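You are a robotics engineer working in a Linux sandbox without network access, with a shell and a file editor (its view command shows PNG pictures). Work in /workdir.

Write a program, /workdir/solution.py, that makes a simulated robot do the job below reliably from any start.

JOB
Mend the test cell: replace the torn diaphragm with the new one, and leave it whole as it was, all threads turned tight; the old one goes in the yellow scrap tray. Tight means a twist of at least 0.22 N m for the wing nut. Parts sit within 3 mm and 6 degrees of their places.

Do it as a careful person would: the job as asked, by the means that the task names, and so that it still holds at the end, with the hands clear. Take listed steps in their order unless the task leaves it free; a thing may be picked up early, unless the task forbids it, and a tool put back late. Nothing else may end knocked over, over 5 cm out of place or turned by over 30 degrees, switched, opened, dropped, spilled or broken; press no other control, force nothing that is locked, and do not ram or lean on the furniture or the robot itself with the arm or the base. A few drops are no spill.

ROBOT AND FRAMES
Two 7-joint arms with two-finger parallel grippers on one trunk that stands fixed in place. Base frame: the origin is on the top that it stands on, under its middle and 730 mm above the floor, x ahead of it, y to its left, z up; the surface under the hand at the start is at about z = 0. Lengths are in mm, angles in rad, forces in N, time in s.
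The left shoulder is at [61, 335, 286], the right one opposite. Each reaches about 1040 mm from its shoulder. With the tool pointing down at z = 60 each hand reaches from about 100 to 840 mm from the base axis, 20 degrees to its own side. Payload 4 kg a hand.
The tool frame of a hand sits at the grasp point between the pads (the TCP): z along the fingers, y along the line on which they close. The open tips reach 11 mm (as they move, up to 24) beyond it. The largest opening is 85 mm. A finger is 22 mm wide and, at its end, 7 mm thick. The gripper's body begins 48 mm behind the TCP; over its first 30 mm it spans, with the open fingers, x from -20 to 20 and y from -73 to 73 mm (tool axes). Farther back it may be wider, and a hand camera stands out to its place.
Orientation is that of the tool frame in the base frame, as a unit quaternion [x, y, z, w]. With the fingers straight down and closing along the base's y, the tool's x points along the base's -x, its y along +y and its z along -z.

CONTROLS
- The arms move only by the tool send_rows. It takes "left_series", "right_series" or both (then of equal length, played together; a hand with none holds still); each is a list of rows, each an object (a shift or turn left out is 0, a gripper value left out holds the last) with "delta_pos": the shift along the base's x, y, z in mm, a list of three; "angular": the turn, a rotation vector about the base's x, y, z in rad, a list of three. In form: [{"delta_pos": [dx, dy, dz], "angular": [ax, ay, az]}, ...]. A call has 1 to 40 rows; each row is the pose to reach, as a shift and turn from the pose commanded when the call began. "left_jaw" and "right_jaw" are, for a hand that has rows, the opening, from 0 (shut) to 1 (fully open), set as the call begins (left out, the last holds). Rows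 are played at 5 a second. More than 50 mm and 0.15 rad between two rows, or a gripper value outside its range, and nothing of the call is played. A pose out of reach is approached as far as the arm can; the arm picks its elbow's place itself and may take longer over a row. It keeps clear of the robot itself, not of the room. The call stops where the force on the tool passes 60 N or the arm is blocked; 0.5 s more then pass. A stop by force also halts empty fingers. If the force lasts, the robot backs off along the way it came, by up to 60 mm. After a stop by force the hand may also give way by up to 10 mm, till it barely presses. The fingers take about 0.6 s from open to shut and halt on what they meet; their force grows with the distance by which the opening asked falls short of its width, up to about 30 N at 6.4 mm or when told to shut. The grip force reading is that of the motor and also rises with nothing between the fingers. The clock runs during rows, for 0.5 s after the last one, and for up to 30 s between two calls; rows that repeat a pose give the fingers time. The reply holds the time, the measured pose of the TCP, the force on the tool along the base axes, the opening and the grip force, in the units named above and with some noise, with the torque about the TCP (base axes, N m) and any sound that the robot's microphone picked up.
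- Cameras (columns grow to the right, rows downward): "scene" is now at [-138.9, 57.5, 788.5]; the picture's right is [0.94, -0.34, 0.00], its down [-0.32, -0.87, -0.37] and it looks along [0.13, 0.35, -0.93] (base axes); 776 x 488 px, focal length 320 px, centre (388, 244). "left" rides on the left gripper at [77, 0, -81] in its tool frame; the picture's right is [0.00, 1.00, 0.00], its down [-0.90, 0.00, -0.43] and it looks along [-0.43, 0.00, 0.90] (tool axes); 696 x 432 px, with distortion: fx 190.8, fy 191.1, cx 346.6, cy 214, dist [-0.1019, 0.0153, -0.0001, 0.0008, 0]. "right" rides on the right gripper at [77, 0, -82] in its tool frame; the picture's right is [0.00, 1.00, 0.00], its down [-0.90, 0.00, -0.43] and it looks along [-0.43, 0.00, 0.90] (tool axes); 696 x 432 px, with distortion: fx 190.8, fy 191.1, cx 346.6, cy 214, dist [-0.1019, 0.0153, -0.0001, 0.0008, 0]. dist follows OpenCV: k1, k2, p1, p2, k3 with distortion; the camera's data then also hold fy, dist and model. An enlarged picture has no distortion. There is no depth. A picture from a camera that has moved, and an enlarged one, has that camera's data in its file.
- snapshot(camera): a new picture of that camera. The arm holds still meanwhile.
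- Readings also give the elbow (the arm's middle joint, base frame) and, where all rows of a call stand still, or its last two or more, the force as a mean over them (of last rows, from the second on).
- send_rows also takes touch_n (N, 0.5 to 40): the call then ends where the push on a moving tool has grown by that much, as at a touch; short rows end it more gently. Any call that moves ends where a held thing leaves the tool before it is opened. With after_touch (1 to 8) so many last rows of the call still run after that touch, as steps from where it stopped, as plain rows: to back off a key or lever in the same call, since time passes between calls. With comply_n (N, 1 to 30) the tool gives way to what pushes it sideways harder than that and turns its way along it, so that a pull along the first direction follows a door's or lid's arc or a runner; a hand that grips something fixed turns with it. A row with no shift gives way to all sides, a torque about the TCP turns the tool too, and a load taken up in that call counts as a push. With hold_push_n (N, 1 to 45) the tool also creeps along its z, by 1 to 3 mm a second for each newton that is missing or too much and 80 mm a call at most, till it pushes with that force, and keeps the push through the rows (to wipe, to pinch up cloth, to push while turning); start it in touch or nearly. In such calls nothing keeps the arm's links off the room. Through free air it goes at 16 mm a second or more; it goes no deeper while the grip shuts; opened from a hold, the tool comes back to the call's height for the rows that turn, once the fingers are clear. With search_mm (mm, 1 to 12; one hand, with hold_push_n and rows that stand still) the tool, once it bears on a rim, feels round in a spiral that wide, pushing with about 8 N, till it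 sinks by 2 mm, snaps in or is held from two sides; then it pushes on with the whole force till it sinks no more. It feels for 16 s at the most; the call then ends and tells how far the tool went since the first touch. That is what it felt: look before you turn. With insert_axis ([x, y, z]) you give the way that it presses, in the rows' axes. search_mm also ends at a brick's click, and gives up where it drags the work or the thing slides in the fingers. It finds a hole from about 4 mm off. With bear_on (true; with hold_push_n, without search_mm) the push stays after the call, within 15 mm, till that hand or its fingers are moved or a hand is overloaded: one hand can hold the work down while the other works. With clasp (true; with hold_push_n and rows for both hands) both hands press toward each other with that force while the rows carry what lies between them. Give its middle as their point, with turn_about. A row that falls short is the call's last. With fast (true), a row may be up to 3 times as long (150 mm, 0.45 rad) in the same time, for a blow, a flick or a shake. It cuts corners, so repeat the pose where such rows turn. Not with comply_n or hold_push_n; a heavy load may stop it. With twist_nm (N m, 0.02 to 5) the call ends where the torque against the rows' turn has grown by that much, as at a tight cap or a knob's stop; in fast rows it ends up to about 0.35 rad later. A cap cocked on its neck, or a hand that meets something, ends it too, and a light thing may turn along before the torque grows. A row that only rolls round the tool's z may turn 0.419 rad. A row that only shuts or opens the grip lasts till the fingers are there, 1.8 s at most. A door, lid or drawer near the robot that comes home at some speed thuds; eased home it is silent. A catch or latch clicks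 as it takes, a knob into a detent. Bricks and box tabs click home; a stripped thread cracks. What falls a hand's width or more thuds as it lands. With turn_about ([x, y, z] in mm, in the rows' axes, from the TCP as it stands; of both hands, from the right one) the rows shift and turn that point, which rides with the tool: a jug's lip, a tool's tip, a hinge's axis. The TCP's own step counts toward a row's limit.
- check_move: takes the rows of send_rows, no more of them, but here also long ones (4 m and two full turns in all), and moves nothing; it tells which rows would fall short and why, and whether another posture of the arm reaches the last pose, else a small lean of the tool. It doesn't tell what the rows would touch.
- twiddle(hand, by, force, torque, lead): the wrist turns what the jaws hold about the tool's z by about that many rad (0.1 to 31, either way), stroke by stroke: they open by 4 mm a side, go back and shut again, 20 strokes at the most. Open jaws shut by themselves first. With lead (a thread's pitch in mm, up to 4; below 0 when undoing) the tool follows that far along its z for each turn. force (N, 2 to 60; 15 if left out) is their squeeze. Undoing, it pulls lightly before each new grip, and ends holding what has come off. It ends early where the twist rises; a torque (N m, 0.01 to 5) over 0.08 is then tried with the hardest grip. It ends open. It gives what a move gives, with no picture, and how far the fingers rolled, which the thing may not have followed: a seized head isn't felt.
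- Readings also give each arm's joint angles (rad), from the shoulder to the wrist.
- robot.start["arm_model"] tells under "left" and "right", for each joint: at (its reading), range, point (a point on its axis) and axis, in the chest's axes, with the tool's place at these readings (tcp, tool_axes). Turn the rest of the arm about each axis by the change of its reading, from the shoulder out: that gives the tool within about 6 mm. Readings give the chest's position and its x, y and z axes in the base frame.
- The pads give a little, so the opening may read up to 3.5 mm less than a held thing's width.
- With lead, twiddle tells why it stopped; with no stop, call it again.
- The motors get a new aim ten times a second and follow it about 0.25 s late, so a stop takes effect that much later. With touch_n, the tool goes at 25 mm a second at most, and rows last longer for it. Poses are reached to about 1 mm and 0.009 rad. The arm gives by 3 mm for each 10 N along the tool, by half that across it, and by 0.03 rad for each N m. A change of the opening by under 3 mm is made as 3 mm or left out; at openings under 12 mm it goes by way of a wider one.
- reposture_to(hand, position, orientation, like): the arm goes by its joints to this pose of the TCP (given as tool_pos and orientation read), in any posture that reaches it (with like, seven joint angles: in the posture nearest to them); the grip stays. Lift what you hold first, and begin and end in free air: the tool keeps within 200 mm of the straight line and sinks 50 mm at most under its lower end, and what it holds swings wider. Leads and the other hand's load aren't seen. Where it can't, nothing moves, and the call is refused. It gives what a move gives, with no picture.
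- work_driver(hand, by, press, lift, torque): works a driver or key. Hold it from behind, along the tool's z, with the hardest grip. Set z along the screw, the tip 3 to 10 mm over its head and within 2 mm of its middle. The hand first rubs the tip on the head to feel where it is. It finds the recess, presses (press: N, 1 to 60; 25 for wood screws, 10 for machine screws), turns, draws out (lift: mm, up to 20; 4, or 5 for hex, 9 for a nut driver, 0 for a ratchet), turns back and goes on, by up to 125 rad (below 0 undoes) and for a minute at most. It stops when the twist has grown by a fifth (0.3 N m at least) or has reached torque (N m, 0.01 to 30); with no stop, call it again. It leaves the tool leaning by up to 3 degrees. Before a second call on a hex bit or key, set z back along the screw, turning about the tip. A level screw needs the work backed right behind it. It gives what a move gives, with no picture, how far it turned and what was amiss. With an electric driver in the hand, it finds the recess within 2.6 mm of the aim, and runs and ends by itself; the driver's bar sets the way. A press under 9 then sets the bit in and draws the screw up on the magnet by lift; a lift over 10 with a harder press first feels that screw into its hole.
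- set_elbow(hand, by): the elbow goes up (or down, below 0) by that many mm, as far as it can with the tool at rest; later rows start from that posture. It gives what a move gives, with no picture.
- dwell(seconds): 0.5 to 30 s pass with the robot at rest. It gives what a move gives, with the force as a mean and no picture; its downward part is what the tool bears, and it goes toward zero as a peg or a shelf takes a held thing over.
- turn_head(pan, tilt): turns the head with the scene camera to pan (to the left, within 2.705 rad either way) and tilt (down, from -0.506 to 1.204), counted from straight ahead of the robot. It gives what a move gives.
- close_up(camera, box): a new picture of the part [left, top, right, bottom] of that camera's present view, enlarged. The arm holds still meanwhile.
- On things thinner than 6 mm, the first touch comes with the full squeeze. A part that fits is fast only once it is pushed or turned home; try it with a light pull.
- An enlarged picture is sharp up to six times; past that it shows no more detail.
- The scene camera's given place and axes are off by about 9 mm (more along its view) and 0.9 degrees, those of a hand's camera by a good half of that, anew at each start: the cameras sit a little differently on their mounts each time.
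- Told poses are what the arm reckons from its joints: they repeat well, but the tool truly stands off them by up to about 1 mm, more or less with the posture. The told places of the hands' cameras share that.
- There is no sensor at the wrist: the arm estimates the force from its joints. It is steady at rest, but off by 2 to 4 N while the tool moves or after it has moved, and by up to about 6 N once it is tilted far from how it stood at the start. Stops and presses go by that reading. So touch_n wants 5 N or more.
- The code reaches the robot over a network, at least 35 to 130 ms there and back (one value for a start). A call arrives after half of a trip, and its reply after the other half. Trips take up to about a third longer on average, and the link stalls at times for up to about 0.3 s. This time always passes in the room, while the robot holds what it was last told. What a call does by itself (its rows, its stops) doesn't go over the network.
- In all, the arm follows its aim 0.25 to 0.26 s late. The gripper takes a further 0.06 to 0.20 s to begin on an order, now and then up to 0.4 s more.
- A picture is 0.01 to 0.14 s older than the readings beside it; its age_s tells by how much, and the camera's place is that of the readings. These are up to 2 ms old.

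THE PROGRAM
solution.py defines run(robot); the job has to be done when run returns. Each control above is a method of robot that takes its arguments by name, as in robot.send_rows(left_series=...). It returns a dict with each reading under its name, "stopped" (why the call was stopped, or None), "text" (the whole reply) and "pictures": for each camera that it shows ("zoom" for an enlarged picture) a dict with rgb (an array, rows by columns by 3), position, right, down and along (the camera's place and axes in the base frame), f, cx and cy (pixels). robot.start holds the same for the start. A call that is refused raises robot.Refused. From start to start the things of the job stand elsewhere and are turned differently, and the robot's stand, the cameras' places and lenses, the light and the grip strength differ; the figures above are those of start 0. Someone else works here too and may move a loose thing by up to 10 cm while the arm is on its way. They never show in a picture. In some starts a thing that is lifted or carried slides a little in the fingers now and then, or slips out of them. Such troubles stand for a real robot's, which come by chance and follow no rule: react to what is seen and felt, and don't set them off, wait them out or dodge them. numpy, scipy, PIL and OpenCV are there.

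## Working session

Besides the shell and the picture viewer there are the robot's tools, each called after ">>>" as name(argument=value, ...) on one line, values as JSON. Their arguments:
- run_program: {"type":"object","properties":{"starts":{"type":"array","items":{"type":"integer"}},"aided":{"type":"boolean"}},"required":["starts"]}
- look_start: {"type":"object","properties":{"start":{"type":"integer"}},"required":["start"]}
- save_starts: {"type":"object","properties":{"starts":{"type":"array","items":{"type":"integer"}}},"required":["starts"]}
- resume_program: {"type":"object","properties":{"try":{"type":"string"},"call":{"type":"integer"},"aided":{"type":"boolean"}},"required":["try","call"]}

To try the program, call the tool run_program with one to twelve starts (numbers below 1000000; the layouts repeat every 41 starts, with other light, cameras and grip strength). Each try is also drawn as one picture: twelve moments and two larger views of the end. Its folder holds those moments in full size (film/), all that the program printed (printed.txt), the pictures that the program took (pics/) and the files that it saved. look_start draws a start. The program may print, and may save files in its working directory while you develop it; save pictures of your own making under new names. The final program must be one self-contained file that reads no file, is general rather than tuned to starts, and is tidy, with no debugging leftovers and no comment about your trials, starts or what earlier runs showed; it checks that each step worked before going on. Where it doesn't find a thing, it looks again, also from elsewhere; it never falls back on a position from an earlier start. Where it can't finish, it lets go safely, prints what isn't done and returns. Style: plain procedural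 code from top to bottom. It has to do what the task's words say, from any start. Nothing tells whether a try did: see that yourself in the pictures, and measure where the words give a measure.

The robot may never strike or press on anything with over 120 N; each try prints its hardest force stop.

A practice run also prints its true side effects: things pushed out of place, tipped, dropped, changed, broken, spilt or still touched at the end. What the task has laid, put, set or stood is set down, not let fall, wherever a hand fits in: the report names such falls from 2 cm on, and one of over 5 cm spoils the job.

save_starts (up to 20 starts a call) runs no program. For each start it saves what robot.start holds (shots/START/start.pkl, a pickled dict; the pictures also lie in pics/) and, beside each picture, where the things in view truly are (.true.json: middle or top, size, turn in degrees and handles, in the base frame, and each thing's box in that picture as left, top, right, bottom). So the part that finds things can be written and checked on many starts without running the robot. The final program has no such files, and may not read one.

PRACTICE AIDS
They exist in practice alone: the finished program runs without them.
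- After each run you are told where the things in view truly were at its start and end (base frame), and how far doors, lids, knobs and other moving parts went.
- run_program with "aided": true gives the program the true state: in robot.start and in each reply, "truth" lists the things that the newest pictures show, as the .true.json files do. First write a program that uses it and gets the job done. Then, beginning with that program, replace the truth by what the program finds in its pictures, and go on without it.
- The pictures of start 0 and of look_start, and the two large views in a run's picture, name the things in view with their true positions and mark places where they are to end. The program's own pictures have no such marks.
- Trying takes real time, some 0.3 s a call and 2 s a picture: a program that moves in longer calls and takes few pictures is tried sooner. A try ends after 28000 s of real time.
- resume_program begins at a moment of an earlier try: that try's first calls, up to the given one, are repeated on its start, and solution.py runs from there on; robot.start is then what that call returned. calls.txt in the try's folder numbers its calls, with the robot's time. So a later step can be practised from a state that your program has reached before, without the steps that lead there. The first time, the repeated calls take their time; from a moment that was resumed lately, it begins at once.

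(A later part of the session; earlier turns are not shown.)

```bash
cd /workdir; cat src/f_arm.py src/g_survey.py
```

```text
# ----------------------------------------------------------------- the arm
# A stance is five numbers: the TCP's place, the azimuth of the camera's side of the hand,
# and how far the fingers lean toward that side.

STILL = [{"delta_pos": [0.0, 0.0, 0.0]}]
SIDES = {"right": 1, "left": -1}
WRIST = 310.0
SHOULDER = 286.0
CLEAR = 150.0
LOOKOUT = 240.0
COLUMN_BERTH = 180.0
ELBOW_PLAY = 0.3


class Trouble(Exception):
    """A step that can't be finished."""


def order(job, control, **arguments):
    reply = getattr(job["robot"], control)(**arguments)
    job["readings"].update(reply)
    return reply


def reading(job, name):
    return job["readings"][job["hand"] + "_" + name]


def tool_pose(job):
    return pose_of(reading(job, "tool_pos"), Rotation.from_quat(reading(job, "orientation")).as_rotvec())


def tool_at(stance):
    return standing(stance[:3], stance[3]) @ pose_of(turn=(0, -stance[4], 0)) @ np.diag([1.0, -1, -1, 1])


def arm_bearing(job, place):
    return bearing(place[:3] - job["bases"][job["hand"]])


def easy_azimuth(job, place):
    return arm_bearing(job, place) - SIDES[job["hand"]] * 35 * DEG


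def stance_now(job):
    """The present stance, with the azimuth counted the way the wrist is wound."""
    tool = tool_pose(job)
    wound = arm_bearing(job, tool[:3, 3]) + SIDES[job["hand"]] * reading(job, "joint angles")[6]
    azimuth = wound + wrap(bearing(tool[:3, 1]) + TURN / 4 - wound)
    return np.r_[tool[:3, 3], azimuth, math.asin(tool[:3, 2] @ heading(azimuth))]


def at_height(stance, height):
    return np.r_[stance[:2], height, stance[3:]]


def round_the_column(job, start, goal):
    """The stances after the start on a line to a goal, bent where it would pass close to the other arm's column."""
    foot = next(base for hand, base in job["bases"].items() if hand != job["hand"])
    length, way = apart(start, goal), []
    for share in np.linspace(0, 1, int(length / 50) + 2)[1:-1]:
        stance = start + share * (goal - start)
        least = min(COLUMN_BERTH, apart(start, foot) + 0.6 * share * length, apart(goal, foot) + 0.6 * (1 - share) * length)
        if apart(stance, foot) < least:
            way.append(np.r_[foot[:2] + least * unit(stance[:2] - foot[:2]), stance[2:]])
    return way + [goal]


def between(job, stances, step, turn):
    """The stances after the first on a way through all of them, at most a step and a turn apart."""
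    way = [stances[0]]
    for start, goal in zip(stances, stances[1:]):
        for corner in round_the_column(job, start, goal):
            change = corner - way[-1]
            count = max(1, math.ceil(np.linalg.norm(change[:3]) / step), math.ceil(math.hypot(*change[3:]) / turn))
            way += [corner - change * left / count for left in range(count)[::-1]]
    return way[1:]


def rows_through(job, stances):
    now, rows, last = tool_pose(job), [], np.zeros(3)
    for stance in stances:
        tool = tool_at(stance)
        turn = Rotation.from_matrix(tool[:3, :3] @ now[:3, :3].T).as_rotvec()
        last = min((turn, turn - TURN * unit(turn)), key=lambda vector: np.linalg.norm(vector - last))
        rows.append({"delta_pos": (tool[:3, 3] - now[:3, 3]).tolist(), "angular": last.tolist()})
    return rows


def straight_rows(shift, step=45.0):
    count = max(1, math.ceil(np.linalg.norm(shift) / step))
    return [{"delta_pos": (shift * (i + 1) / count).tolist()} for i in range(count)]


def rolling_rows(roll, lift=0.0):
    """Rows that ease into and out of a roll about the upright, which keeps the hand on its axis."""
    count = max(2, math.ceil(abs(roll) / 0.16))
    shares = (1 - np.cos(np.arange(1, count + 1) * math.pi / count)) / 2
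    return [{"delta_pos": [0.0, 0.0, lift * share], "angular": [0.0, 0.0, roll * share]} for share in shares]


def follow_held(job):
    """Keeps track of the carried part."""
    name = job["held"]["name"]
    thing = job["things"][name]
    thing["pose"] = tool_pose(job) @ job["held"]["pose"]
    if reading(job, "opening") < job["held"]["opening"] - 4:
        print(f"The {name} has slipped out of the fingers.")
        thing.update(pose=fallen_pose(job, name, thing["pose"]), fallen=True)
        job["held"] = None


def send(job, rows, opening=None, **options):
    """Plays rows on the working hand; tells whether the call was stopped."""
    options[job["hand"] + "_series"] = rows
    if opening is not None:
        options[job["hand"] + "_jaw"] = min(1.0, opening / 85)
    stopped = order(job, "send_rows", **options)["stopped"]
    if job["held"]:
        follow_held(job)
    return bool(stopped)


def reachable(job, stances, leeway=0.0):
    """Whether the arm can go through the stances, with some leeway to all sides at the last two."""
    spare = [stance + np.r_[leeway * heading(i * QUARTER), 0, 0] for stance in stances[:-3:-1] for i in range(4) if leeway]
    rows = rows_through(job, between(job, [stance_now(job)] + stances + spare, 300, 0.7))
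    try:
        return not any("fall short" in key for key in job["robot"].check_move(**{job["hand"] + "_series": rows}))
    except job["robot"].Refused:
        return False


def arrived(job, goal, slack=3.0):
    miss = stance_now(job) - goal
    return np.linalg.norm(miss[:3]) < slack and math.hypot(*miss[3:]) < 0.02 + slack / 100


def keep_elbow_up(job):
    if reading(job, "elbow")[2] < 440:
        with contextlib.suppress(job["robot"].Refused):
            order(job, "set_elbow", hand=job["hand"], by=80)


def glide(job, goal, opening=None, step=45.0, **options):
    """Moves to a stance; tells whether the hand got there."""
    way = between(job, [stance_now(job), goal], step, 0.13)
    for piece in np.array_split(way, math.ceil(len(way) / 16)):
        if send(job, rows_through(job, piece), opening, **options) or not arrived(job, piece[-1], 10):
            break
    return arrived(job, goal)


def rise(job, height):
    now = stance_now(job)
    return now[2] > height - 3 or glide(job, at_height(now, height))


def travel(job, goal, opening=None):
    """Goes up, across and down to a stance in free air; tells whether the hand got there."""
    if not rise(job, min(goal[2], CLEAR)):
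        return False
    glide(job, at_height(goal, max(goal[2], stance_now(job)[2] if apart(goal, stance_now(job)) > 150 else 0)), opening)
    keep_elbow_up(job)
    return arrived(job, goal) or (apart(goal, stance_now(job)) < 25 and glide(job, goal))


def elbow_astray(job):
    """How far the third joint is from where it holds the elbow away from the robot's middle; the arm reaches most so."""
    stance = stance_now(job)
    roll = stance[3] - easy_azimuth(job, stance)
    return reading(job, "joint angles")[2] + 0.65 * SIDES[job["hand"]] + 0.27 * roll


def swing_elbow_out(job):
    if abs(elbow_astray(job)) > ELBOW_PLAY and rise(job, LOOKOUT):
        joints = np.array(reading(job, "joint angles")) - 1.75 * elbow_astray(job) * np.eye(7)[2]
        with contextlib.suppress(job["robot"].Refused):
            order(job, "reposture_to", hand=job["hand"], position=list(reading(job, "tool_pos")),
                  orientation=list(reading(job, "orientation")), like=joints.tolist())


def feel_down(job, goal, heights):
    """Comes down by stages at these heights over a stance, which keeps the joints' play taken up.

    Tells whether nothing was in the way and nothing slipped out of the fingers."""
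    held, stages = job["held"], [at_height(goal, goal[2] + height) for height in heights]
    glide(job, stages[0])
    for stage in stages[1:]:
        if not any(job["held"] is held and glide(job, stage, step=step, touch_n=12) for step in (5, 2)):
            return False
    return job["held"] is held


def press_down(job, height, force):
    """Sinks slowly to a height of the TCP; tells whether it touched something before."""
    depth = min(58.0, max(1.0, stance_now(job)[2] - height))
    return send(job, straight_rows(-depth * UP, 1.5), touch_n=force)


def take_view(job, middle=None, half=0.0):
    """A picture of the hand camera: its whole view, or enlarged round a point."""
    if middle is None:
        picture = order(job, "snapshot", camera=job["hand"])["pictures"][job["hand"]]
        job["lens"] = dict(view_of(picture), pose=inverse(tool_pose(job)) @ view_of(picture)["told"])
    else:
        lens = dict(job["lens"], pose=tool_pose(job) @ job["lens"]["pose"] @ job["mount"])
        size = np.array(lens["rgb"].shape[1::-1], float)
        reach = min(200.0, max(36.0, half * pixels_per_mm(lens, middle)))
        pixel = np.clip(project(lens, middle), reach, size - reach)
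        box = np.r_[pixel - reach, pixel + reach].tolist()
        picture = order(job, "close_up", camera=job["hand"], box=box)["pictures"]["zoom"]
    return dict(view_of(picture, job["mount"]), fingers=[(fingers(reading(job, "opening")), tool_pose(job))])


# -------------------------------------------------------------- the survey

HIGH = 350.0
GOOD_FIT = 0.25


def stand_aside(job, hand, place):
    """Lifts the hand that isn't needed and swings it away from a place."""
    job["hand"] = hand
    rise(job, HIGH + 50)
    base, start = job["bases"][hand], stance_now(job)
    first, radius = arm_bearing(job, start), apart(start, base)
    swing = arm_bearing(job, place) - SIDES[hand] * 120 * DEG - first
    if swing * SIDES[hand] < 0:
        way = [np.r_[base + (radius + (500 - radius) * share) * heading(first + swing * share) + start[2] * UP,
                     start[3] + swing * share, 0] for share in np.linspace(0, 1, int(abs(swing) / 0.07) + 2)[1:]]
        send(job, rows_through(job, way[:40]))


def fit_cell(view, poses, reach, step):
    """The closed cell's seeming pose near one of some poses, and how well it matches.

    Its height is left free, since the camera's told place may be off along its view."""
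    poses = [shifted(pose, height * UP) for pose in poses for height in np.arange(-24, 25, 2.5 * step)]
    rough = search(view, CLOSED_CELL, poses, [], grid(reach, step), step, count=4, gap=6)
    return best_fit(view, CLOSED_CELL, rough, [], [4, 4, 8, 0.01, 0.01, 0.05], (step, 2, 1.5, 1, 0.7, 0.5), gap=3)


def cell_seen_from_above(job, guess):
    """Takes the better placed hand high over a guess; gives the cell's pose if it is there."""
    place = guess[:3, 3]
    idle, hand = sorted(SIDES, key=lambda name: -abs(apart(place, job["bases"][name]) - 480))
    job["hand"] = hand
    rise(job, HIGH)
    stand_aside(job, idle, place)
    job["hand"] = hand
    yaw = easy_azimuth(job, place) + wrap(yaw_of(guess) - easy_azimuth(job, place), TURN / 2)
    stance = np.r_[place[:2], HIGH, yaw, 0]
    if not (reachable(job, [stance]) and travel(job, stance, 85)):
        return None
    take_view(job)
    poses = [standing(place, yaw + turn) for turn in np.arange(-15, 16, 3) * DEG]
    pose, quality = fit_cell(take_view(job, place + 40 * UP, 170), poses, 60, 4)
    return standing(pose[:3, 3] * (1, 1, 0), yaw_of(pose)) if quality > GOOD_FIT else None


def find_cell(job):
    pictures = job["robot"].start["pictures"]
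    pan, tilt = job["readings"]["head pan, tilt"]
    for look in (None, (pan + 0.5, tilt), (pan - 0.5, tilt), (0.0, 0.9), (-pan, tilt)):
        if look:
            order(job, "turn_head", pan=float(np.clip(look[0], -2.7, 2.7)), tilt=min(look[1], 1.2))
            pictures = order(job, "snapshot", camera="scene")["pictures"]
        for score, guess in cell_candidates(view_of(pictures["scene"]), 3):
            pose = cell_seen_from_above(job, guess) if score > 0.45 else None
            if pose is not None:
                return pose
    raise Trouble("the test cell was not found")


def measure_cell(job, guess):
    """Views the closed cell from several sides; gives its pose and wide views of the bench round it."""
    place = guess[:3, 3]
    yaw = easy_azimuth(job, place) + wrap(yaw_of(guess) - easy_azimuth(job, place))
    swing_elbow_out(job)
    wide, close, guesses = [], [], []
    for along, height, roll in ((0, 240, 60), (60, 240, 0), (-60, 240, 0), (-20, 150, 0), (0, 150, -70),
                                (0, 150, -135), (0, 240, -135)):
        stance = np.r_[place + along * heading(yaw) + height * UP, yaw + SIDES[job["hand"]] * roll * DEG, 0]
        if reachable(job, [stance]) and travel(job, stance):
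            wide.append(take_view(job))
            close.append(take_view(job, place + 40 * UP, 115))
            guesses.append(fit_cell(close[-1], [guess], 36, 2)[0])
    if len(close) < 3:
        raise Trouble("the hand can't view the cell from enough sides")
    pose, job["mount"], quality = calibrate(close, CLOSED_CELL, guesses)
    if quality < GOOD_FIT:
        raise Trouble("the cell doesn't look as it should")
    for view in wide:
        view["pose"] = view["told"] @ job["mount"]
    return pose, wide


def columns(job):
    """The robot's own uprights, as (foot, radius)."""
    return [(base, 50) for base in job["bases"].values()] + [(np.zeros(3), 62)]


def map_ground(job):
    """Notes how high the unknown things may be that stand where the bench wasn't seen bare."""
    places = job["places"]
    known = sum(footprint(places, thing["solids"][:1], thing["pose"]) for thing in job["things"].values())
    unknown = (~job["bare"] & (cv2.dilate(known, disc(14)) == 0)).astype(np.uint8)
    unknown = cv2.morphologyEx(unknown, cv2.MORPH_OPEN, disc(4))
    depth = cv2.distanceTransform(unknown, cv2.DIST_L2, 5) * MAP_STEP
    job["ground"] = unknown * np.minimum(12 + 2.5 * depth, 280).astype(np.float32)
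    for foot, radius in columns(job):
        job["ground"][np.linalg.norm(places - foot, axis=2) < radius - 10] = 160


def lookouts(job, place):
    """Takes the hand to one high stance after the other, from over a place outward, and yields the view from each."""
    visited = []
    for spot, turn in itertools.product(place * (1, 1, 0) + sorted(grid(240, 40), key=np.linalg.norm), (0, -60, 60)):
        if len(visited) < 9 and all(apart(spot, other) > 85 for other in visited):
            azimuth = easy_azimuth(job, spot) + SIDES[job["hand"]] * turn * DEG
            stance = np.r_[spot - 50 * heading(azimuth) + LOOKOUT * UP, azimuth, 0]
            way = [at_height(stance_now(job), max(CLEAR, stance_now(job)[2])), stance]
            if (passable(job, [job["ground"]] * 2, hand_points(85), way) and reachable(job, way)
                    and rise(job, CLEAR) and travel(job, stance, None if job["held"] else 85)):
                visited.append(spot)
                yield take_view(job)


def find_by_colour(job, name, views, place):
    """Notes where the tray or the new diaphragm stands, from views at hand or else from the lookouts."""
    solids, *look = (TRAY, 24, is_yellow, (130, 110)) if name == "tray" else (DIAPHRAGM, 3, is_red, (55, 55))
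    for some in itertools.chain([views], ([view] for view in lookouts(job, place))):
        found = [patch for view in some for patch in patches(view, job["places"], *look)]
        if found:
            job["things"][name] = dict(PARTS.get(name, {}), solids=solids, pose=min(found, key=lambda patch: patch[0])[1])
            return
    raise Trouble(f"the {name} was not found")


def seat_of(job, name):
    return job["things"]["cell"]["pose"] @ standing((NUTS.get(name, 0), 0, PARTS[name]["seat"]))


def survey(job):
    """Finds the cell, the bare bench, the tray and the new diaphragm."""
    cell, views = measure_cell(job, find_cell(job))
    job["things"]["cell"] = {"solids": OPEN_CELL, "pose": cell}
    for name in list(NUTS) + STACK + ["torn diaphragm"]:
        job["things"][name] = dict(PARTS[name], pose=seat_of(job, name))
    job["places"] = (cell[:3, 3] + grid(420, MAP_STEP)).reshape(421, 421, 3)
    job["bare"] = sum(bare_bench(view, job["places"], cell, columns(job)) for view in views) > 0
    map_ground(job)
    for name in ("tray", "new diaphragm"):
        find_by_colour(job, name, views, cell[:3, 3])
    map_ground(job)
```

```bash
cd /workdir; cat src/h_plan.py
```

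```text
# ---------------------------------------------------------------- planning

LEANS = np.array([0, 8, -8, 15, -15, 22, -22, 30, -30]) * DEG
STEEP_LEANS = np.array([45, -42, 36, -35, 28, -28]) * DEG
STEEPEST = 42 * DEG
ASKEW = 1 * DEG
TOPPLED = 45 * DEG
PAD = 18.0
SNUG = 2.5
LEEWAY = 3.5


def top_of(thing):
    return apply(thing["pose"], corners_of(thing["solids"]))[:, 2].max()


def hover(job, name, stance):
    """The stance raised so that the part, if it is held, passes over everything else."""
    tallest = max(top_of(thing) for other, thing in job["things"].items() if other != name)
    hang = PARTS[name]["grip"] + 30 * abs(stance[4])
    return at_height(stance, max(tallest + 13 + hang, stance[2] + 35))


def on_cell(job, place):
    x, y, _ = apply(inverse(job["things"]["cell"]["pose"]), place[:3])
    return bool(abs(x) < 84 and abs(y) < 37)


def skyline(job, name, margin=4.0):
    """Maps of how high things stand, a part itself left out: one without what belongs to the cell, one with it."""
    maps = [job["ground"].copy(), job["ground"].copy()]
    for other, thing in job["things"].items():
        for solid in thing["solids"] if other != name else []:
            heights = footprint(job["places"], [solid], thing["pose"]) * top_of(dict(thing, solids=[solid]))
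            for each in maps[on_cell(job, thing["pose"][:3, 3]):]:
                np.maximum(each, heights, out=each, casting="unsafe")
    return [cv2.dilate(each, disc(margin)) for each in maps]


def fallen_pose(job, name, pose):
    """Where a part that has dropped from a pose likely stands: on its seat if it was over it, else on what is below."""
    place = seat_of(job, name)[:3, 3]
    if apart(place, pose[:3, 3]) > 10:
        heights = skyline(dict(job, ground=0 * job["ground"]), name, 1)[1]
        place = np.r_[pose[:2, 3], pick_up(heights, on_map(job["places"], [[pose[:3, 3]]]))[0]]
    return standing(place, yaw_of(pose))


def passable(job, maps, points, stances):
    """Whether points of the tool frame stay over the maps' heights, and the wrist in reach, on a way."""
    shoulder = job["bases"][job["hand"]] + SHOULDER * UP
    for stance in between(job, stances, 25, 0.25)[::-1]:
        tool = tool_at(stance)
        wrist, palm = apply(tool, [-WRIST * UP, -0.5 * WRIST * UP])
        if (apart(wrist, shoulder) < 232 or np.linalg.norm(wrist - shoulder) > 712
                or any(apart(palm, base) < 120 for base in job["bases"].values())):
            return False
        placed = apply(tool, points)
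        heights = pick_up(maps[not on_cell(job, stance)], on_map(job["places"], placed)[None])[0]
        if (placed[:, 2] + 1 < heights).any():
            return False
    return True


def azimuths(job, place, first, step):
    """The azimuths whole steps from a first one that suit the wrist at a place, the easiest first."""
    easy = easy_azimuth(job, place)
    turns = wrap(first + step * np.arange(round(TURN / step)) - easy)
    return [easy + turn for turn in sorted(turns, key=abs) if abs(turn) < 135 * DEG]


def widest_grip(name):
    """The figures for taking a part at its widest along its x axis, as one that lies on its side has to be taken."""
    corners = corners_of(PARTS[name]["solids"])
    half = corners[:, 0].max()
    return {"grip": corners[corners[:, 0] > half - 0.1, 2].mean() + PAD, "opening": 2 * half + 17, "width": 2 * half}


def by_the_tips(job, name):
    return name in NUTS and job["things"][name]["width"] > PARTS[name]["width"]


def grip_azimuths(job, name):
    pose = job["things"][name]["pose"]
    if name in NUTS:
        first, step = yaw_of(pose) + QUARTER * by_the_tips(job, name), TURN / 2
    elif math.sin(tilt_of(pose)) > 0.5:
        first, step = bearing(pose[:3, 2]), TURN / 2
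    else:
        first, step = yaw_of(job["things"]["cell"]["pose"]), 15 * DEG
    return azimuths(job, pose[:3, 3], first, step)


def grip_stance(job, name, azimuth, lean):
    """The stance that takes a part where it is, with the finger tips over what it rests on."""
    thing = job["things"][name]
    pads = apply(thing["pose"], (thing["grip"] - PAD) * UP)
    pads[2] = max(pads[2], apply(thing["pose"], corners_of(thing["solids"]))[:, 2].min() + 7) + 9 * abs(math.sin(lean))
    return np.r_[pads - PAD * (math.sin(lean) * heading(azimuth) - math.cos(lean) * UP), azimuth, lean]


def load_points(job, name, held):
    """Points on the hand and on a part that it holds at a pose, in the tool frame."""
    thing = job["things"][name]
    return np.r_[hand_points(thing["opening"]), apply(held, part_points(thing["solids"]))]


def placing_stance(held, points, place, azimuth):
    """The stance that stands a held part at a place, as upright as the hand can lean and with no point under the place."""
    stance = np.r_[0, 0, 0, azimuth, np.clip(math.atan2(held[0, 2], -held[2, 2]), -STEEPEST, STEEPEST)]
    stance[:3] = place - (tool_at(stance) @ held)[:3, 3]
    depth = place[2] - apply(tool_at(stance), points)[:, 2].min()
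    return at_height(stance, stance[2] + depth) if depth > 1 else stance


def plan_placing(job, name, maps, held, start, goals):
    """The first of the goals that a held part can be brought to from a stance, and the stance that stands it there."""
    points, checks = load_points(job, name, held), 0
    skew, step = 0.0, 15 * DEG
    if name == "cover" or by_the_tips(job, name):
        skew, step = yaw_of(tool_at(placing_stance(held, points, UP, 0)) @ held), TURN / 2
    for goal in goals:
        place, misses = goal["pose"][:3, 3], 0
        for azimuth in goal.get("azimuths") or azimuths(job, place, yaw_of(goal["pose"]) - skew, step):
            end = placing_stance(held, points, place, azimuth)
            way = [hover(job, name, start), hover(job, name, end), end]
            if passable(job, maps, points, way):
                if reachable(job, way, goal.get("leeway", LEEWAY)):
                    return goal, end
                checks, misses = checks + 1, misses + 1
                if checks > 60:
                    return None
                if misses > 3 and len(goals) > 1:
                    break
    return None


def plan_taking(job, name, goals, leans):
    """The stance that takes a part so that it can be brought to one of the goals, that goal, and the stance there."""
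    pose, points = job["things"][name]["pose"], hand_points(job["things"][name]["opening"])
    margins = (skyline(job, name), LEEWAY), (skyline(job, name, 1), 1.0)
    for lean in leans if goals else []:
        dead_ends = 0
        for (maps, leeway), azimuth in itertools.product(margins, grip_azimuths(job, name)):
            if lean * heading(azimuth) @ pose[:3, 2] > 0.2:
                continue
            stance = grip_stance(job, name, azimuth, lean)
            above = hover(job, name, stance)
            way = [at_height(stance_now(job), max(above[2], stance_now(job)[2])), above, stance]
            if (dead_ends < (6 if name == "cover" else 1) and passable(job, maps, points, way)
                    and reachable(job, way, leeway)):
                plan = plan_placing(job, name, margins[0][0], inverse(tool_at(stance)) @ pose, stance, goals)
                if plan:
                    return stance, *plan
                dead_ends += 1
    return None


def plan_fetching(job, name, goals_of):
    """Chooses how to grip a part; gives the stance, and whether it only serves to stand the part anew on the bench."""
    thing, goals = job["things"][name], goals_of(job, name)
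    tilt, hint = tilt_of(thing["pose"]), goals[0].get("lean", 0) if goals else 0
    usual = [0.0] if name in NUTS else sorted(LEANS, key=lambda lean: abs(lean - hint))
    for possible, grip, leans, makeshift in ((tilt < ASKEW, PARTS[name], usual, False),
                                             (tilt < TOPPLED, PARTS[name], LEANS, True),
                                             (tilt < TOPPLED and name in NUTS, widest_grip(name), LEANS, True),
                                             (tilt > TOPPLED and name != "cover", widest_grip(name), STEEP_LEANS, True)):
        if possible:
            thing.update(grip)
            plan = plan_taking(job, name, parking(job, name) if makeshift else goals, leans)
            if plan:
                return plan[0], makeshift
    return None


def room_round(job, taken, points):
    """How far each of some points lies from what a map marks as taken."""
    room = cv2.distanceTransform((taken == 0).astype(np.uint8), cv2.DIST_L2, 5) * MAP_STEP
    return pick_up(room, on_map(job["places"], points))


def parking(job, name):
    """Goals on the bare bench for a part, clear of the lots of those that follow: its own lot, then near and roomy spots."""
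    places, things, lots = job["places"], job["things"], job["lots"]
    taken = job["ground"] + sum(lots[other]["room"] for other in ORDER[ORDER.index(name) + 1:] if other in lots)
    for other, thing in things.items():
        if other != name and (other == "cell" or not on_cell(job, thing["pose"][:3, 3])):
            berth = {"cell": 2, "tray": 2, "new diaphragm": 14}.get(other, 6)
            taken += cv2.dilate(footprint(places, thing["solids"], thing["pose"]), disc(berth))
    cell = things["cell"]["pose"]
    spots = apply(cell, grid(300, 10 if name == "cover" else 5))
    reach = np.linalg.norm(spots - job["bases"][job["hand"]], axis=1)
    squeeze = np.maximum(110 - room_round(job, job["ground"] > 120, spots[None])[0], 0)
    effort = np.linalg.norm(spots - cell[:3, 3], axis=1) + 3 * (squeeze + np.maximum(np.abs(reach - 480) - 215, 0))
    found = []
    for yaw in yaw_of(cell) + (np.arange(-90, 90, 15) * DEG if name == "cover" else np.zeros(1)):
        points = spots[:, None] + apply(standing((0, 0, 0), yaw), part_points(PARTS[name]["solids"]))
        spare = room_round(job, taken, points).min(1)
        cost = effort - 6 * np.minimum(spare, 18) + 20 * abs(yaw - yaw_of(cell))
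        found += [(cost[i], spots[i], yaw) for i in np.flatnonzero(spare > 5)]
    chosen = []
    for _, spot, yaw in sorted(found, key=lambda entry: entry[0])[:2500]:
        if len(chosen) < 90 and all(apart(spot, at) > 16 or abs(yaw - turn) > 0.4 for at, turn in chosen):
            chosen.append((spot, yaw))
    goals = [{"pose": standing(spot, yaw), "entry": 0, "slack": 12, "leeway": 2 * LEEWAY} for spot, yaw in chosen]
    return ([lots[name]] if name in lots else []) + goals


def allot_parking(job):
    """Shares the bare bench out among the parts, the most awkward first, each with room for the fingers."""
    things, lots = job["things"], job["lots"]
    for name in ("cover", "clamp ring", *reversed(NUTS), "piston", "spring", "spring cap"):
        parked = {other: dict(things[other], pose=lots[other]["pose"]) for other in ORDER[:ORDER.index(name)] if other in lots}
        trial = dict(job, things={other: things[other] for other in ("cell", "tray", "new diaphragm", name)} | parked)
        plan = plan_taking(trial, name, parking(trial, name), [0.0] if name in NUTS else LEANS)
        if plan:
            goal, stance = plan[1:]
            pose = standing(goal["pose"][:3, 3], stance[3]) if name in NUTS else goal["pose"]
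            jaws = [solid for solid in fingers(PARTS[name]["opening"]) if solid["corners"][:, 2].max() > 0]
            room = cv2.dilate(footprint(job["places"], PARTS[name]["solids"], pose), disc(6))
            room |= footprint(job["places"], jaws, tool_at(stance))
            lots[name] = dict(goal, pose=pose, room=room, lean=stance[4], leeway=LEEWAY)


def seat(job, name):
    return [{"pose": seat_of(job, name), "entry": PARTS[name]["entry"], "slack": SNUG}]


def in_tray(job, name):
    spots = sorted(grid(2, 1, (13, 0, 0), (0, 8, 0)), key=np.linalg.norm)
    return [{"pose": job["things"]["tray"]["pose"] @ standing(spot + TRAY_FLOOR * UP), "entry": 24, "slack": 12}
            for spot in spots]
```

```bash
cd /workdir; cat src/i_handle.py
```

```text
# ------------------------------------------------------- finding and moving

LOOSE = [2, 2, 2, 0.15, 0.15, 0.15]


def middle_of(job, name):
    thing = job["things"][name]
    corners = corners_of(thing["solids"])
    return apply(thing["pose"], corners[:, 2].max() / 2 * UP), np.linalg.norm(corners[:, :2], axis=1).max()


def neighbours(job, name):
    """The things that may hide some of a part, as (solids, pose)."""
    place = job["things"][name]["pose"][:3, 3]
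    return [(thing["solids"], thing["pose"]) for other, thing in job["things"].items()
            if other != name and apart(thing["pose"][:3, 3], place) < 190]


def tumbled(name, place):
    """The poses in which a part may lean or lie on a place."""
    poses = []
    for tilt, yaw in itertools.product(PARTS[name]["tilts"], range(0, 360, 15)):
        pose = standing(place, yaw * DEG) @ pose_of(turn=(tilt * DEG, 0, 0))
        corners = apply(pose, corners_of(PARTS[name]["solids"]))
        poses.append(shifted(pose, place - (*corners[:, :2].mean(0), corners[:, 2].min())))
    return poses


def locate(job, name, reach=9.0, fallen=False):
    """Measures a part within reach of where it is thought to be; gives how well it fits, or nought if it isn't there."""
    thing, others, period = job["things"][name], neighbours(job, name), PARTS[name]["period"]
    middle, radius = middle_of(job, name)
    view, coarse = take_view(job, middle, radius + reach + 12), max(0.75, reach / 22)

    def fit(poses, spread):
        rough = search(view, thing["solids"], poses, others, grid(reach, coarse), coarse, count=3, gap=1.5)
        return best_fit(view, thing["solids"], rough, others, spread, (1.35 * coarse, 1, 0.6, 0.4, 0.3, 0.25))

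    span, step = (1.2 * reach * DEG, 3 * DEG) if name == "cover" else (period / 2, period / 15)
    turned = [thing["pose"] @ standing((0, 0, 0), yaw) for yaw in (np.arange(-span, span, step) if period else [0.0])]
    if tilt_of(thing["pose"]) > ASKEW:
        pose, quality = fit(turned if name == "spring" else [thing["pose"]], LOOSE)
    else:
        pose, quality = fit(turned, [2, 2, 0, 0, 0, 0.1 * bool(period)])
    if fallen:
        other_pose, other_quality = fit(turned + tumbled(name, thing["pose"][:3, 3]), LOOSE)
        if other_quality > quality + 0.06:
            pose, quality = other_pose, other_quality
    if quality < GOOD_FIT or any(solids is thing["solids"] and apart(at[:3, 3], pose[:3, 3]) < 12 for solids, at in others):
        return 0.0
    thing["pose"] = pose
    return quality


def strays(job, name, view):
    """Poses for a lost part at what a view shows on ground that was bare, the known things left out."""
    places = job["places"]
    shown = past_the_robot(view, places, columns(job)) & (job["ground"] == 0)
    for other, thing in job["things"].items():
        if other != name:
            shown &= cv2.dilate(footprint(places, thing["solids"], thing["pose"], view["pose"][:3, 3]), disc(4)) == 0
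    return blobs(view, places, shown, PARTS[name]["solids"])


def whereabouts(job, name):
    """Yields the pose that a part was left in, unless it has fallen, and then those at which the lookouts show it."""
    thing = job["things"][name]
    if not thing.pop("fallen", False):
        yield thing["pose"]
    last = thing["pose"] if tilt_of(thing["pose"]) < ASKEW else fallen_pose(job, name, thing["pose"])
    for view in lookouts(job, last[:3, 3]):
        seen = []
        for thing["pose"] in [last] + [pose for pose in strays(job, name, view) if apart(pose[:3, 3], last[:3, 3]) < 200][:4]:
            seen.append((locate(job, name, 45 if name == "cover" else 30, fallen=True), thing["pose"]))
        thing["pose"] = last
        yield from (pose for quality, pose in sorted(seen, key=lambda pair: -pair[0]) if quality)


def over_cell(job, name):
    """Brings the hand back over the middle of the cell, and the arm into its best posture."""
    goal = hover(job, name, np.r_[job["things"]["cell"]["pose"][:3, 3], stance_now(job)[3:]])
    goal[2] = max(goal[2], stance_now(job)[2])
    if rise(job, goal[2]) and glide(job, goal) and glide(job, np.r_[goal[:3], easy_azimuth(job, goal), goal[4]]):
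        swing_elbow_out(job)


def come_over(job, name, goals_of):
    """Brings the open hand over a part that it has seen there; gives the stance that takes it, and if that is a makeshift."""
    thing = job["things"][name]
    if abs(elbow_astray(job)) > ELBOW_PLAY:
        over_cell(job, name)
    for thing["pose"] in itertools.islice(whereabouts(job, name), 10):
        for _ in range(3):
            plan = plan_fetching(job, name, goals_of)
            if plan is None:
                over_cell(job, name)
                plan = plan_fetching(job, name, goals_of)
            if not (plan and travel(job, hover(job, name, plan[0]), thing["opening"]) and locate(job, name)):
                break
            planned, makeshift = plan
            azimuth = min(grip_azimuths(job, name), key=lambda angle: abs(angle - planned[3]))
            stance = grip_stance(job, name, azimuth, planned[4])
            if apart(stance, planned) < 4 and abs(azimuth - planned[3]) < 0.2:
                return stance, makeshift
    raise Trouble(f"the {name} was not found within reach")


def note_grip(job, name):
    """Notes how a part sits between the jaws that have just shut on it, and how it looks there."""
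    thing, tool = job["things"][name], tool_pose(job)
    thing["pose"] = shifted(thing["pose"], -apply(inverse(tool), thing["pose"][:3, 3])[1] * tool[:3, 1])
    middle, radius = middle_of(job, name)
    view = take_view(job, middle, min(radius, 40) + 14)
    points, runs = seen_edges(view, thing["solids"], thing["pose"], neighbours(job, name), 1.0)
    pixels, normals = edges_in_picture(view, thing["pose"], points, runs)
    telling = np.abs((normals * unit(project(view, apply(thing["pose"], points) - UP) - pixels)).sum(1)) > 0.7
    job["held"] = {"name": name, "pose": inverse(tool) @ thing["pose"], "opening": reading(job, "opening"),
                   "edges": (points[telling], runs[telling])}
    if telling.any():
        job["held"]["look"] = edge_profiles(view, thing["pose"], *job["held"]["edges"])


def measure_sag(job):
    """Looks how far the held part has slid down in the fingers."""
    held = job["held"]
    if "look" not in held:
        return
    middle, radius = middle_of(job, held["name"])
    view, pose = take_view(job, middle, min(radius, 40) + 14), tool_pose(job) @ held["pose"]
    sags = np.arange(-2, 14, 0.25)
    likeness = np.array([edge_profiles(view, shifted(pose, -sag * UP), *held["edges"]) @ held["look"] for sag in sags])
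    if likeness.max() > max(0.35, likeness[sags < 1.5].max() + 0.2):
        held["pose"] = inverse(tool_pose(job)) @ shifted(pose, -sags[likeness.argmax()] * UP)


def pick(job, name, goals_of):
    """Takes a part and lifts it clear; tells whether the hand then holds it fit for its goals."""
    thing = job["things"][name]
    stance, makeshift = come_over(job, name, goals_of)
    if feel_down(job, stance, (30, 20, 0)) or (makeshift and arrived(job, stance, 6)):
        send(job, STILL * 3, 0)
    if -4.5 < reading(job, "opening") - thing["width"] < 2.5 + 3 * makeshift:
        note_grip(job, name)
    else:
        send(job, STILL * 2, thing["opening"])
    rise(job, hover(job, name, stance)[2])
    if makeshift:
        park_held(job)
        if job["held"]:
            raise Trouble(f"there is no room to stand the {name} anew")
    return job["held"] is not None


def lower_onto(job, goal, azimuth):
    """Feels the held part down onto a goal, if need be at spots round it; tells whether it got all the way."""
    held, snug = job["held"], goal["slack"] == SNUG
    rings = ((0, 1), (0.8, 6), (1.7, 8)) if snug else ((0, 1),)
    for shift in [radius * heading(azimuth + i * TURN / count) for radius, count in rings for i in range(count)]:
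        measure_sag(job)
        points = load_points(job, held["name"], held["pose"])
        stance = placing_stance(held["pose"], points, goal["pose"][:3, 3] + shift, azimuth)
        ready = at_height(stance, stance[2] + goal["entry"] + 6)
        if not feel_down(job, ready, (14, 7, 0)):
            return False
        for force, most in ((6, 1.6), (10, 1.6 if snug else 8)):
            press_down(job, stance[2] - 6, force)
            gap = stance_now(job)[2] - stance[2]
            if not job["held"] or gap < most:
                return job["held"] is not None and (gap > -3 or not snug)
        rise(job, ready[2] + 14)
        if not job["held"]:
            break
    return False


def tray_has_moved(job):
    """Looks once more where the tray stands."""
    before = job["things"]["tray"]["pose"][:3, 3]
    find_by_colour(job, "tray", [take_view(job)], before)
    return apart(job["things"]["tray"]["pose"][:3, 3], before) > 10


def bring(job, name, goals_of):
    """Carries the held part to one of its goals and down onto it, still gripped; gives that goal."""
    goals, stuck = goals_of(job, name), False
    for _ in range(6):
        if not (job["held"] and goals):
            break
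        plan = plan_placing(job, name, skyline(job, name), job["held"]["pose"], stance_now(job), goals)
        if plan is None and stuck:
            break
        stuck = plan is None
        if stuck:
            over_cell(job, name)
            continue
        goal, above = plan[0], hover(job, name, plan[1])
        there = travel(job, above)
        if there and goals_of is in_tray:
            if tray_has_moved(job):
                goals = goals_of(job, name)
                continue
            there = arrived(job, above) or travel(job, above)
        if there and job["held"] and lower_onto(job, goal, above[3]):
            return goal
        rise(job, above[2])
        goals = [other for other in goals if apart(other["pose"][:3, 3], goal["pose"][:3, 3]) > 12]
    return None


def release(job, name, goal):
    """Lets a part go on its goal and draws the hand up; tells whether the part is then seen there."""
    thing, stance = job["things"][name], stance_now(job)
    job["held"] = None
    send(job, STILL * 3, thing["opening"])
    thing["fallen"] = tilt_of(thing["pose"]) > TOPPLED
    thing["pose"] = standing((*thing["pose"][:2, 3], goal["pose"][2, 3]), yaw_of(thing["pose"]))
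    rise(job, hover(job, name, stance)[2])
    return locate(job, name) > 0 and apart(thing["pose"][:3, 3], goal["pose"][:3, 3]) < goal["slack"]


def park_held(job):
    """Sets whatever is held down on the bench."""
    if job["held"]:
        name = job["held"]["name"]
        goal = bring(job, name, parking)
        if goal:
            release(job, name, goal)


def carry(job, name, goals_of):
    """Moves a part onto one of its goals."""
    for _ in range(6):
        if job["held"] or pick(job, name, goals_of):
            goal = bring(job, name, goals_of)
            if goal and release(job, name, goal):
                return
            park_held(job)
    raise Trouble(f"the {name} could not be set in place")
```

```bash
cd /workdir; cat src/j_nuts.py src/k_job.py
```

```text
# ----------------------------------------------------------- the wing nuts

STUD_TIP = 68.0
ROLL_OPENING = 48
PRIED = 8.65
AMPLE_TWIST = 0.36


def plan_stroke(job, name):
    """The middle of half a turn of azimuths that the hand can roll through over a nut's stud, with some to spare."""
    place = apply(seat_of(job, name), PARTS[name]["grip"] * UP)
    maps, points = skyline(job, name), hand_points(ROLL_OPENING)
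    for spare, turn in itertools.product((0.3, 0.1), sorted(range(-120, 50, 8), key=lambda degrees: abs(degrees + 24))):
        middle = np.r_[place, arm_bearing(job, place) + SIDES[job["hand"]] * turn * DEG, 0]
        over = at_height(middle, CLEAR)
        way = [over, middle, middle + (0, 0, 13, QUARTER + spare, 0), middle - (0, 0, 0, QUARTER + 0.22, 0), middle, over]
        if passable(job, maps, points, way) and reachable(job, way):
            return middle[3]
    raise Trouble(f"the hand can't turn the {name}")


def grip_wings(job, name, azimuth):
    """Rolls the open jaws to an azimuth round a nut on its stud and shuts them; tells whether they hold its wings."""
    goal = grip_stance(job, name, azimuth, 0)
    if reading(job, "opening") < ROLL_OPENING - 4:
        send(job, STILL * 2, ROLL_OPENING)
    send(job, rolling_rows(azimuth - stance_now(job)[3]))
    keep_elbow_up(job)
    if not (arrived(job, goal, 1.8) or glide(job, goal) or glide(job, goal)):
        raise Trouble(f"the hand can't roll over the {name}")
    send(job, STILL * 2, 0)
    return 5 < reading(job, "opening") < 10


def leave_stud(job, name):
    """Rolls the hand to the middle of its stroke and lifts it."""
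    if not job["held"]:
        send(job, STILL * 2, ROLL_OPENING)
    stance = np.r_[stance_now(job)[:3], job["strokes"][name], 0]
    rise(job, stance[2] + 8 * bool(job["held"]))
    send(job, rolling_rows(stance[3] - stance_now(job)[3]))
    rise(job, hover(job, name, stance)[2])


def reach_nut(job, name):
    """Looks how a nut stands on its stud and grips its wings."""
    thing, middle = job["things"][name], job["strokes"][name]
    if not on_cell(job, stance_now(job)):
        over_cell(job, name)
    for turn in (0, -0.6, 0.6, 0):
        stance = grip_stance(job, name, middle, 0)
        over = hover(job, name, stance)
        if travel(job, over + (0, 0, 0, turn, 0), ROLL_OPENING) and locate(job, name, 3):
            thing["pose"][:2, 3] = stance[:2]
            if (arrived(job, over) or glide(job, over)) and feel_down(job, stance, (30, 20, 0)):
                if grip_wings(job, name, middle + wrap(yaw_of(thing["pose"]) - middle, TURN / 2)):
                    return
            leave_stud(job, name)
    raise Trouble(f"the {name} can't be gripped on its stud")


def regrip(job, name, roll):
    """Lets a nut's wings go and takes them again half a turn from there."""
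    if not grip_wings(job, name, stance_now(job)[3] + roll):
        leave_stud(job, name)
        reach_nut(job, name)


def turn_nut(job, name, angle, sink=0.0, **options):
    """Rolls the gripped nut along its thread; tells whether the roll was stopped."""
    thing, before = job["things"][name], stance_now(job)[3]
    stopped = send(job, rolling_rows(angle, PITCH * angle / TURN - sink), **options)
    turned = stance_now(job)[3] - before
    thing["pose"] = standing(thing["pose"][:3, 3] + PITCH * turned / TURN * UP, before + turned)
    return stopped or abs(turned - angle) > 0.1


def comes_off(job):
    """Pulls lightly on the gripped nut; tells whether it follows, and else takes the pull back."""
    before = stance_now(job)[2]
    send(job, straight_rows(5 * UP))
    if stance_now(job)[2] > before + 1.3:
        return True
    send(job, straight_rows(-5 * UP))
    return False


def unscrew(job, name):
    """Turns a nut off its stud and lifts it."""
    reach_nut(job, name)
    thing = job["things"][name]
    for _ in range(24):
        turn_nut(job, name, max(job["strokes"][name] + QUARTER - stance_now(job)[3], 0.05))
        in_hand = inverse(tool_pose(job)) @ thing["pose"]
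        if thing["pose"][2, 3] > STUD_TIP - 2.5 and reading(job, "opening") > 5 and comes_off(job):
            thing["pose"] = tool_pose(job) @ in_hand
            note_grip(job, name)
            leave_stud(job, name)
            return
        regrip(job, name, -TURN / 2)
    raise Trouble(f"the {name} doesn't come off")


def on_stud(job, name):
    pose = shifted(seat_of(job, name), (STUD_TIP - PARTS[name]["seat"]) * UP)
    return [{"pose": pose, "entry": 1, "slack": SNUG, "azimuths": [job["strokes"][name]]}]


def start_thread(job, name):
    """Sets a nut on its stud and turns it till a pull shows that the thread has taken."""
    for _ in range(6):
        if (job["held"] or pick(job, name, on_stud)) and bring(job, name, on_stud):
            held, job["held"] = job["held"], None
            job["things"][name]["pose"] = on_stud(job, name)[0]["pose"]
            turn_nut(job, name, -QUARTER, sink=1.0, twist_nm=0.5)
            if not comes_off(job):
                return
            job["held"] = held
            leave_stud(job, name)
        park_held(job)
    raise Trouble(f"the {name} doesn't take the thread")


def feels_tight(job, name):
    """Turns the gripped nut on in small steps while the twist grows; tells whether it then was ample.

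    The twist is what the reading drops by as the jaws let go."""
    for _ in range(8):
        twist = reading(job, "ft_torque")[2]
        if twist > 0.6 or reading(job, "opening") > PRIED:
            send(job, STILL * 3, ROLL_OPENING)
            if twist - reading(job, "ft_torque")[2] > AMPLE_TWIST:
                return True
            regrip(job, name, 0)
        if stance_now(job)[3] < job["strokes"][name] - QUARTER - 0.1:
            break
        turn_nut(job, name, -0.1)
    return False


def run_down(job, name, height=0.0):
    """Turns the gripped nut down till it is tight or its foot is at a height, and lets it go."""
    thing, low = job["things"][name], job["strokes"][name] - QUARTER
    for _ in range(36):
        angle = (height - thing["pose"][2, 3]) / PITCH * TURN
        if angle > -0.1:
            break
        if stance_now(job)[3] < low + 0.08:
            regrip(job, name, TURN / 2)
        stopped = turn_nut(job, name, max(low - stance_now(job)[3], angle), twist_nm=0.45)
        if (stopped or reading(job, "opening") > PRIED) and feels_tight(job, name):
            break
    else:
        raise Trouble(f"the {name} doesn't come tight")
    leave_stud(job, name)
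    if thing["pose"][2, 3] > PARTS[name]["seat"] + 2.2:
        raise Trouble(f"the {name} binds before it is home")
# ----------------------------------------------------------------- the job

def open_cell(job):
    job["strokes"] = {name: plan_stroke(job, name) for name in NUTS}
    allot_parking(job)
    for name in NUTS:
        unscrew(job, name)
        carry(job, name, parking)
    for name in STACK:
        carry(job, name, parking)


def scrap_torn(job):
    things = job["things"]
    for _ in range(3):
        carry(job, "torn diaphragm", in_tray)
        tray_has_moved(job)
        x, y, _ = apply(inverse(things["tray"]["pose"]), things["torn diaphragm"]["pose"][:3, 3])
        if abs(x) < 60 and abs(y) < 50:
            return
    raise Trouble("the torn diaphragm doesn't lie in the tray")


def fit_new(job):
    carry(job, "new diaphragm", seat)


def close_cell(job):
    for name in reversed(STACK):
        carry(job, name, seat)


def tighten_nuts(job):
    """Runs one nut just home, so that the cover stays level, tightens the other, and then goes over both."""
    one, other = reversed(NUTS)
    for name, height in ((one, PARTS[one]["seat"]), (other, 0.0)):
        start_thread(job, name)
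        run_down(job, name, height)
    for name in (one, other):
        reach_nut(job, name)
        run_down(job, name)
        if not locate(job, name, 3):
            raise Trouble(f"the {name} doesn't sit on the cover")


def clear_away(job):
    """Sets down what is still held, lets go and lifts the hand away."""
    park_held(job)
    while job["held"] and stance_now(job)[2] > 25 and not press_down(job, 20, 8):
        pass
    job["held"] = None
    send(job, STILL * 3, reading(job, "opening") + 20)
    rise(job, 220)


def run(robot):
    start = robot.start
    job = {"robot": robot, "readings": dict(start), "hand": "right", "mount": np.eye(4), "things": {},
           "held": None, "lots": {},
           "bases": {hand: np.array([*start["arm_model"][hand]["point"][0][:2], 0.0]) for hand in SIDES}}
    steps = [("find the things", survey), ("open the cell", open_cell),
             ("put the torn diaphragm in the tray", scrap_torn), ("fit the new diaphragm", fit_new),
             ("put the cell together", close_cell), ("tighten the wing nuts", tighten_nuts)]
    try:
        while steps:
            steps[0][1](job)
            steps.pop(0)
        print("The test cell is mended and the torn diaphragm lies in the tray.")
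    except (Trouble, robot.Refused) as trouble:
        print(f"Stopped: {trouble}. Not done: {'; '.join(what for what, _ in steps)}.")
    try:
        clear_away(job)
    except (Trouble, robot.Refused) as trouble:
        print(f"The hand could not be cleared away: {trouble}.")
```

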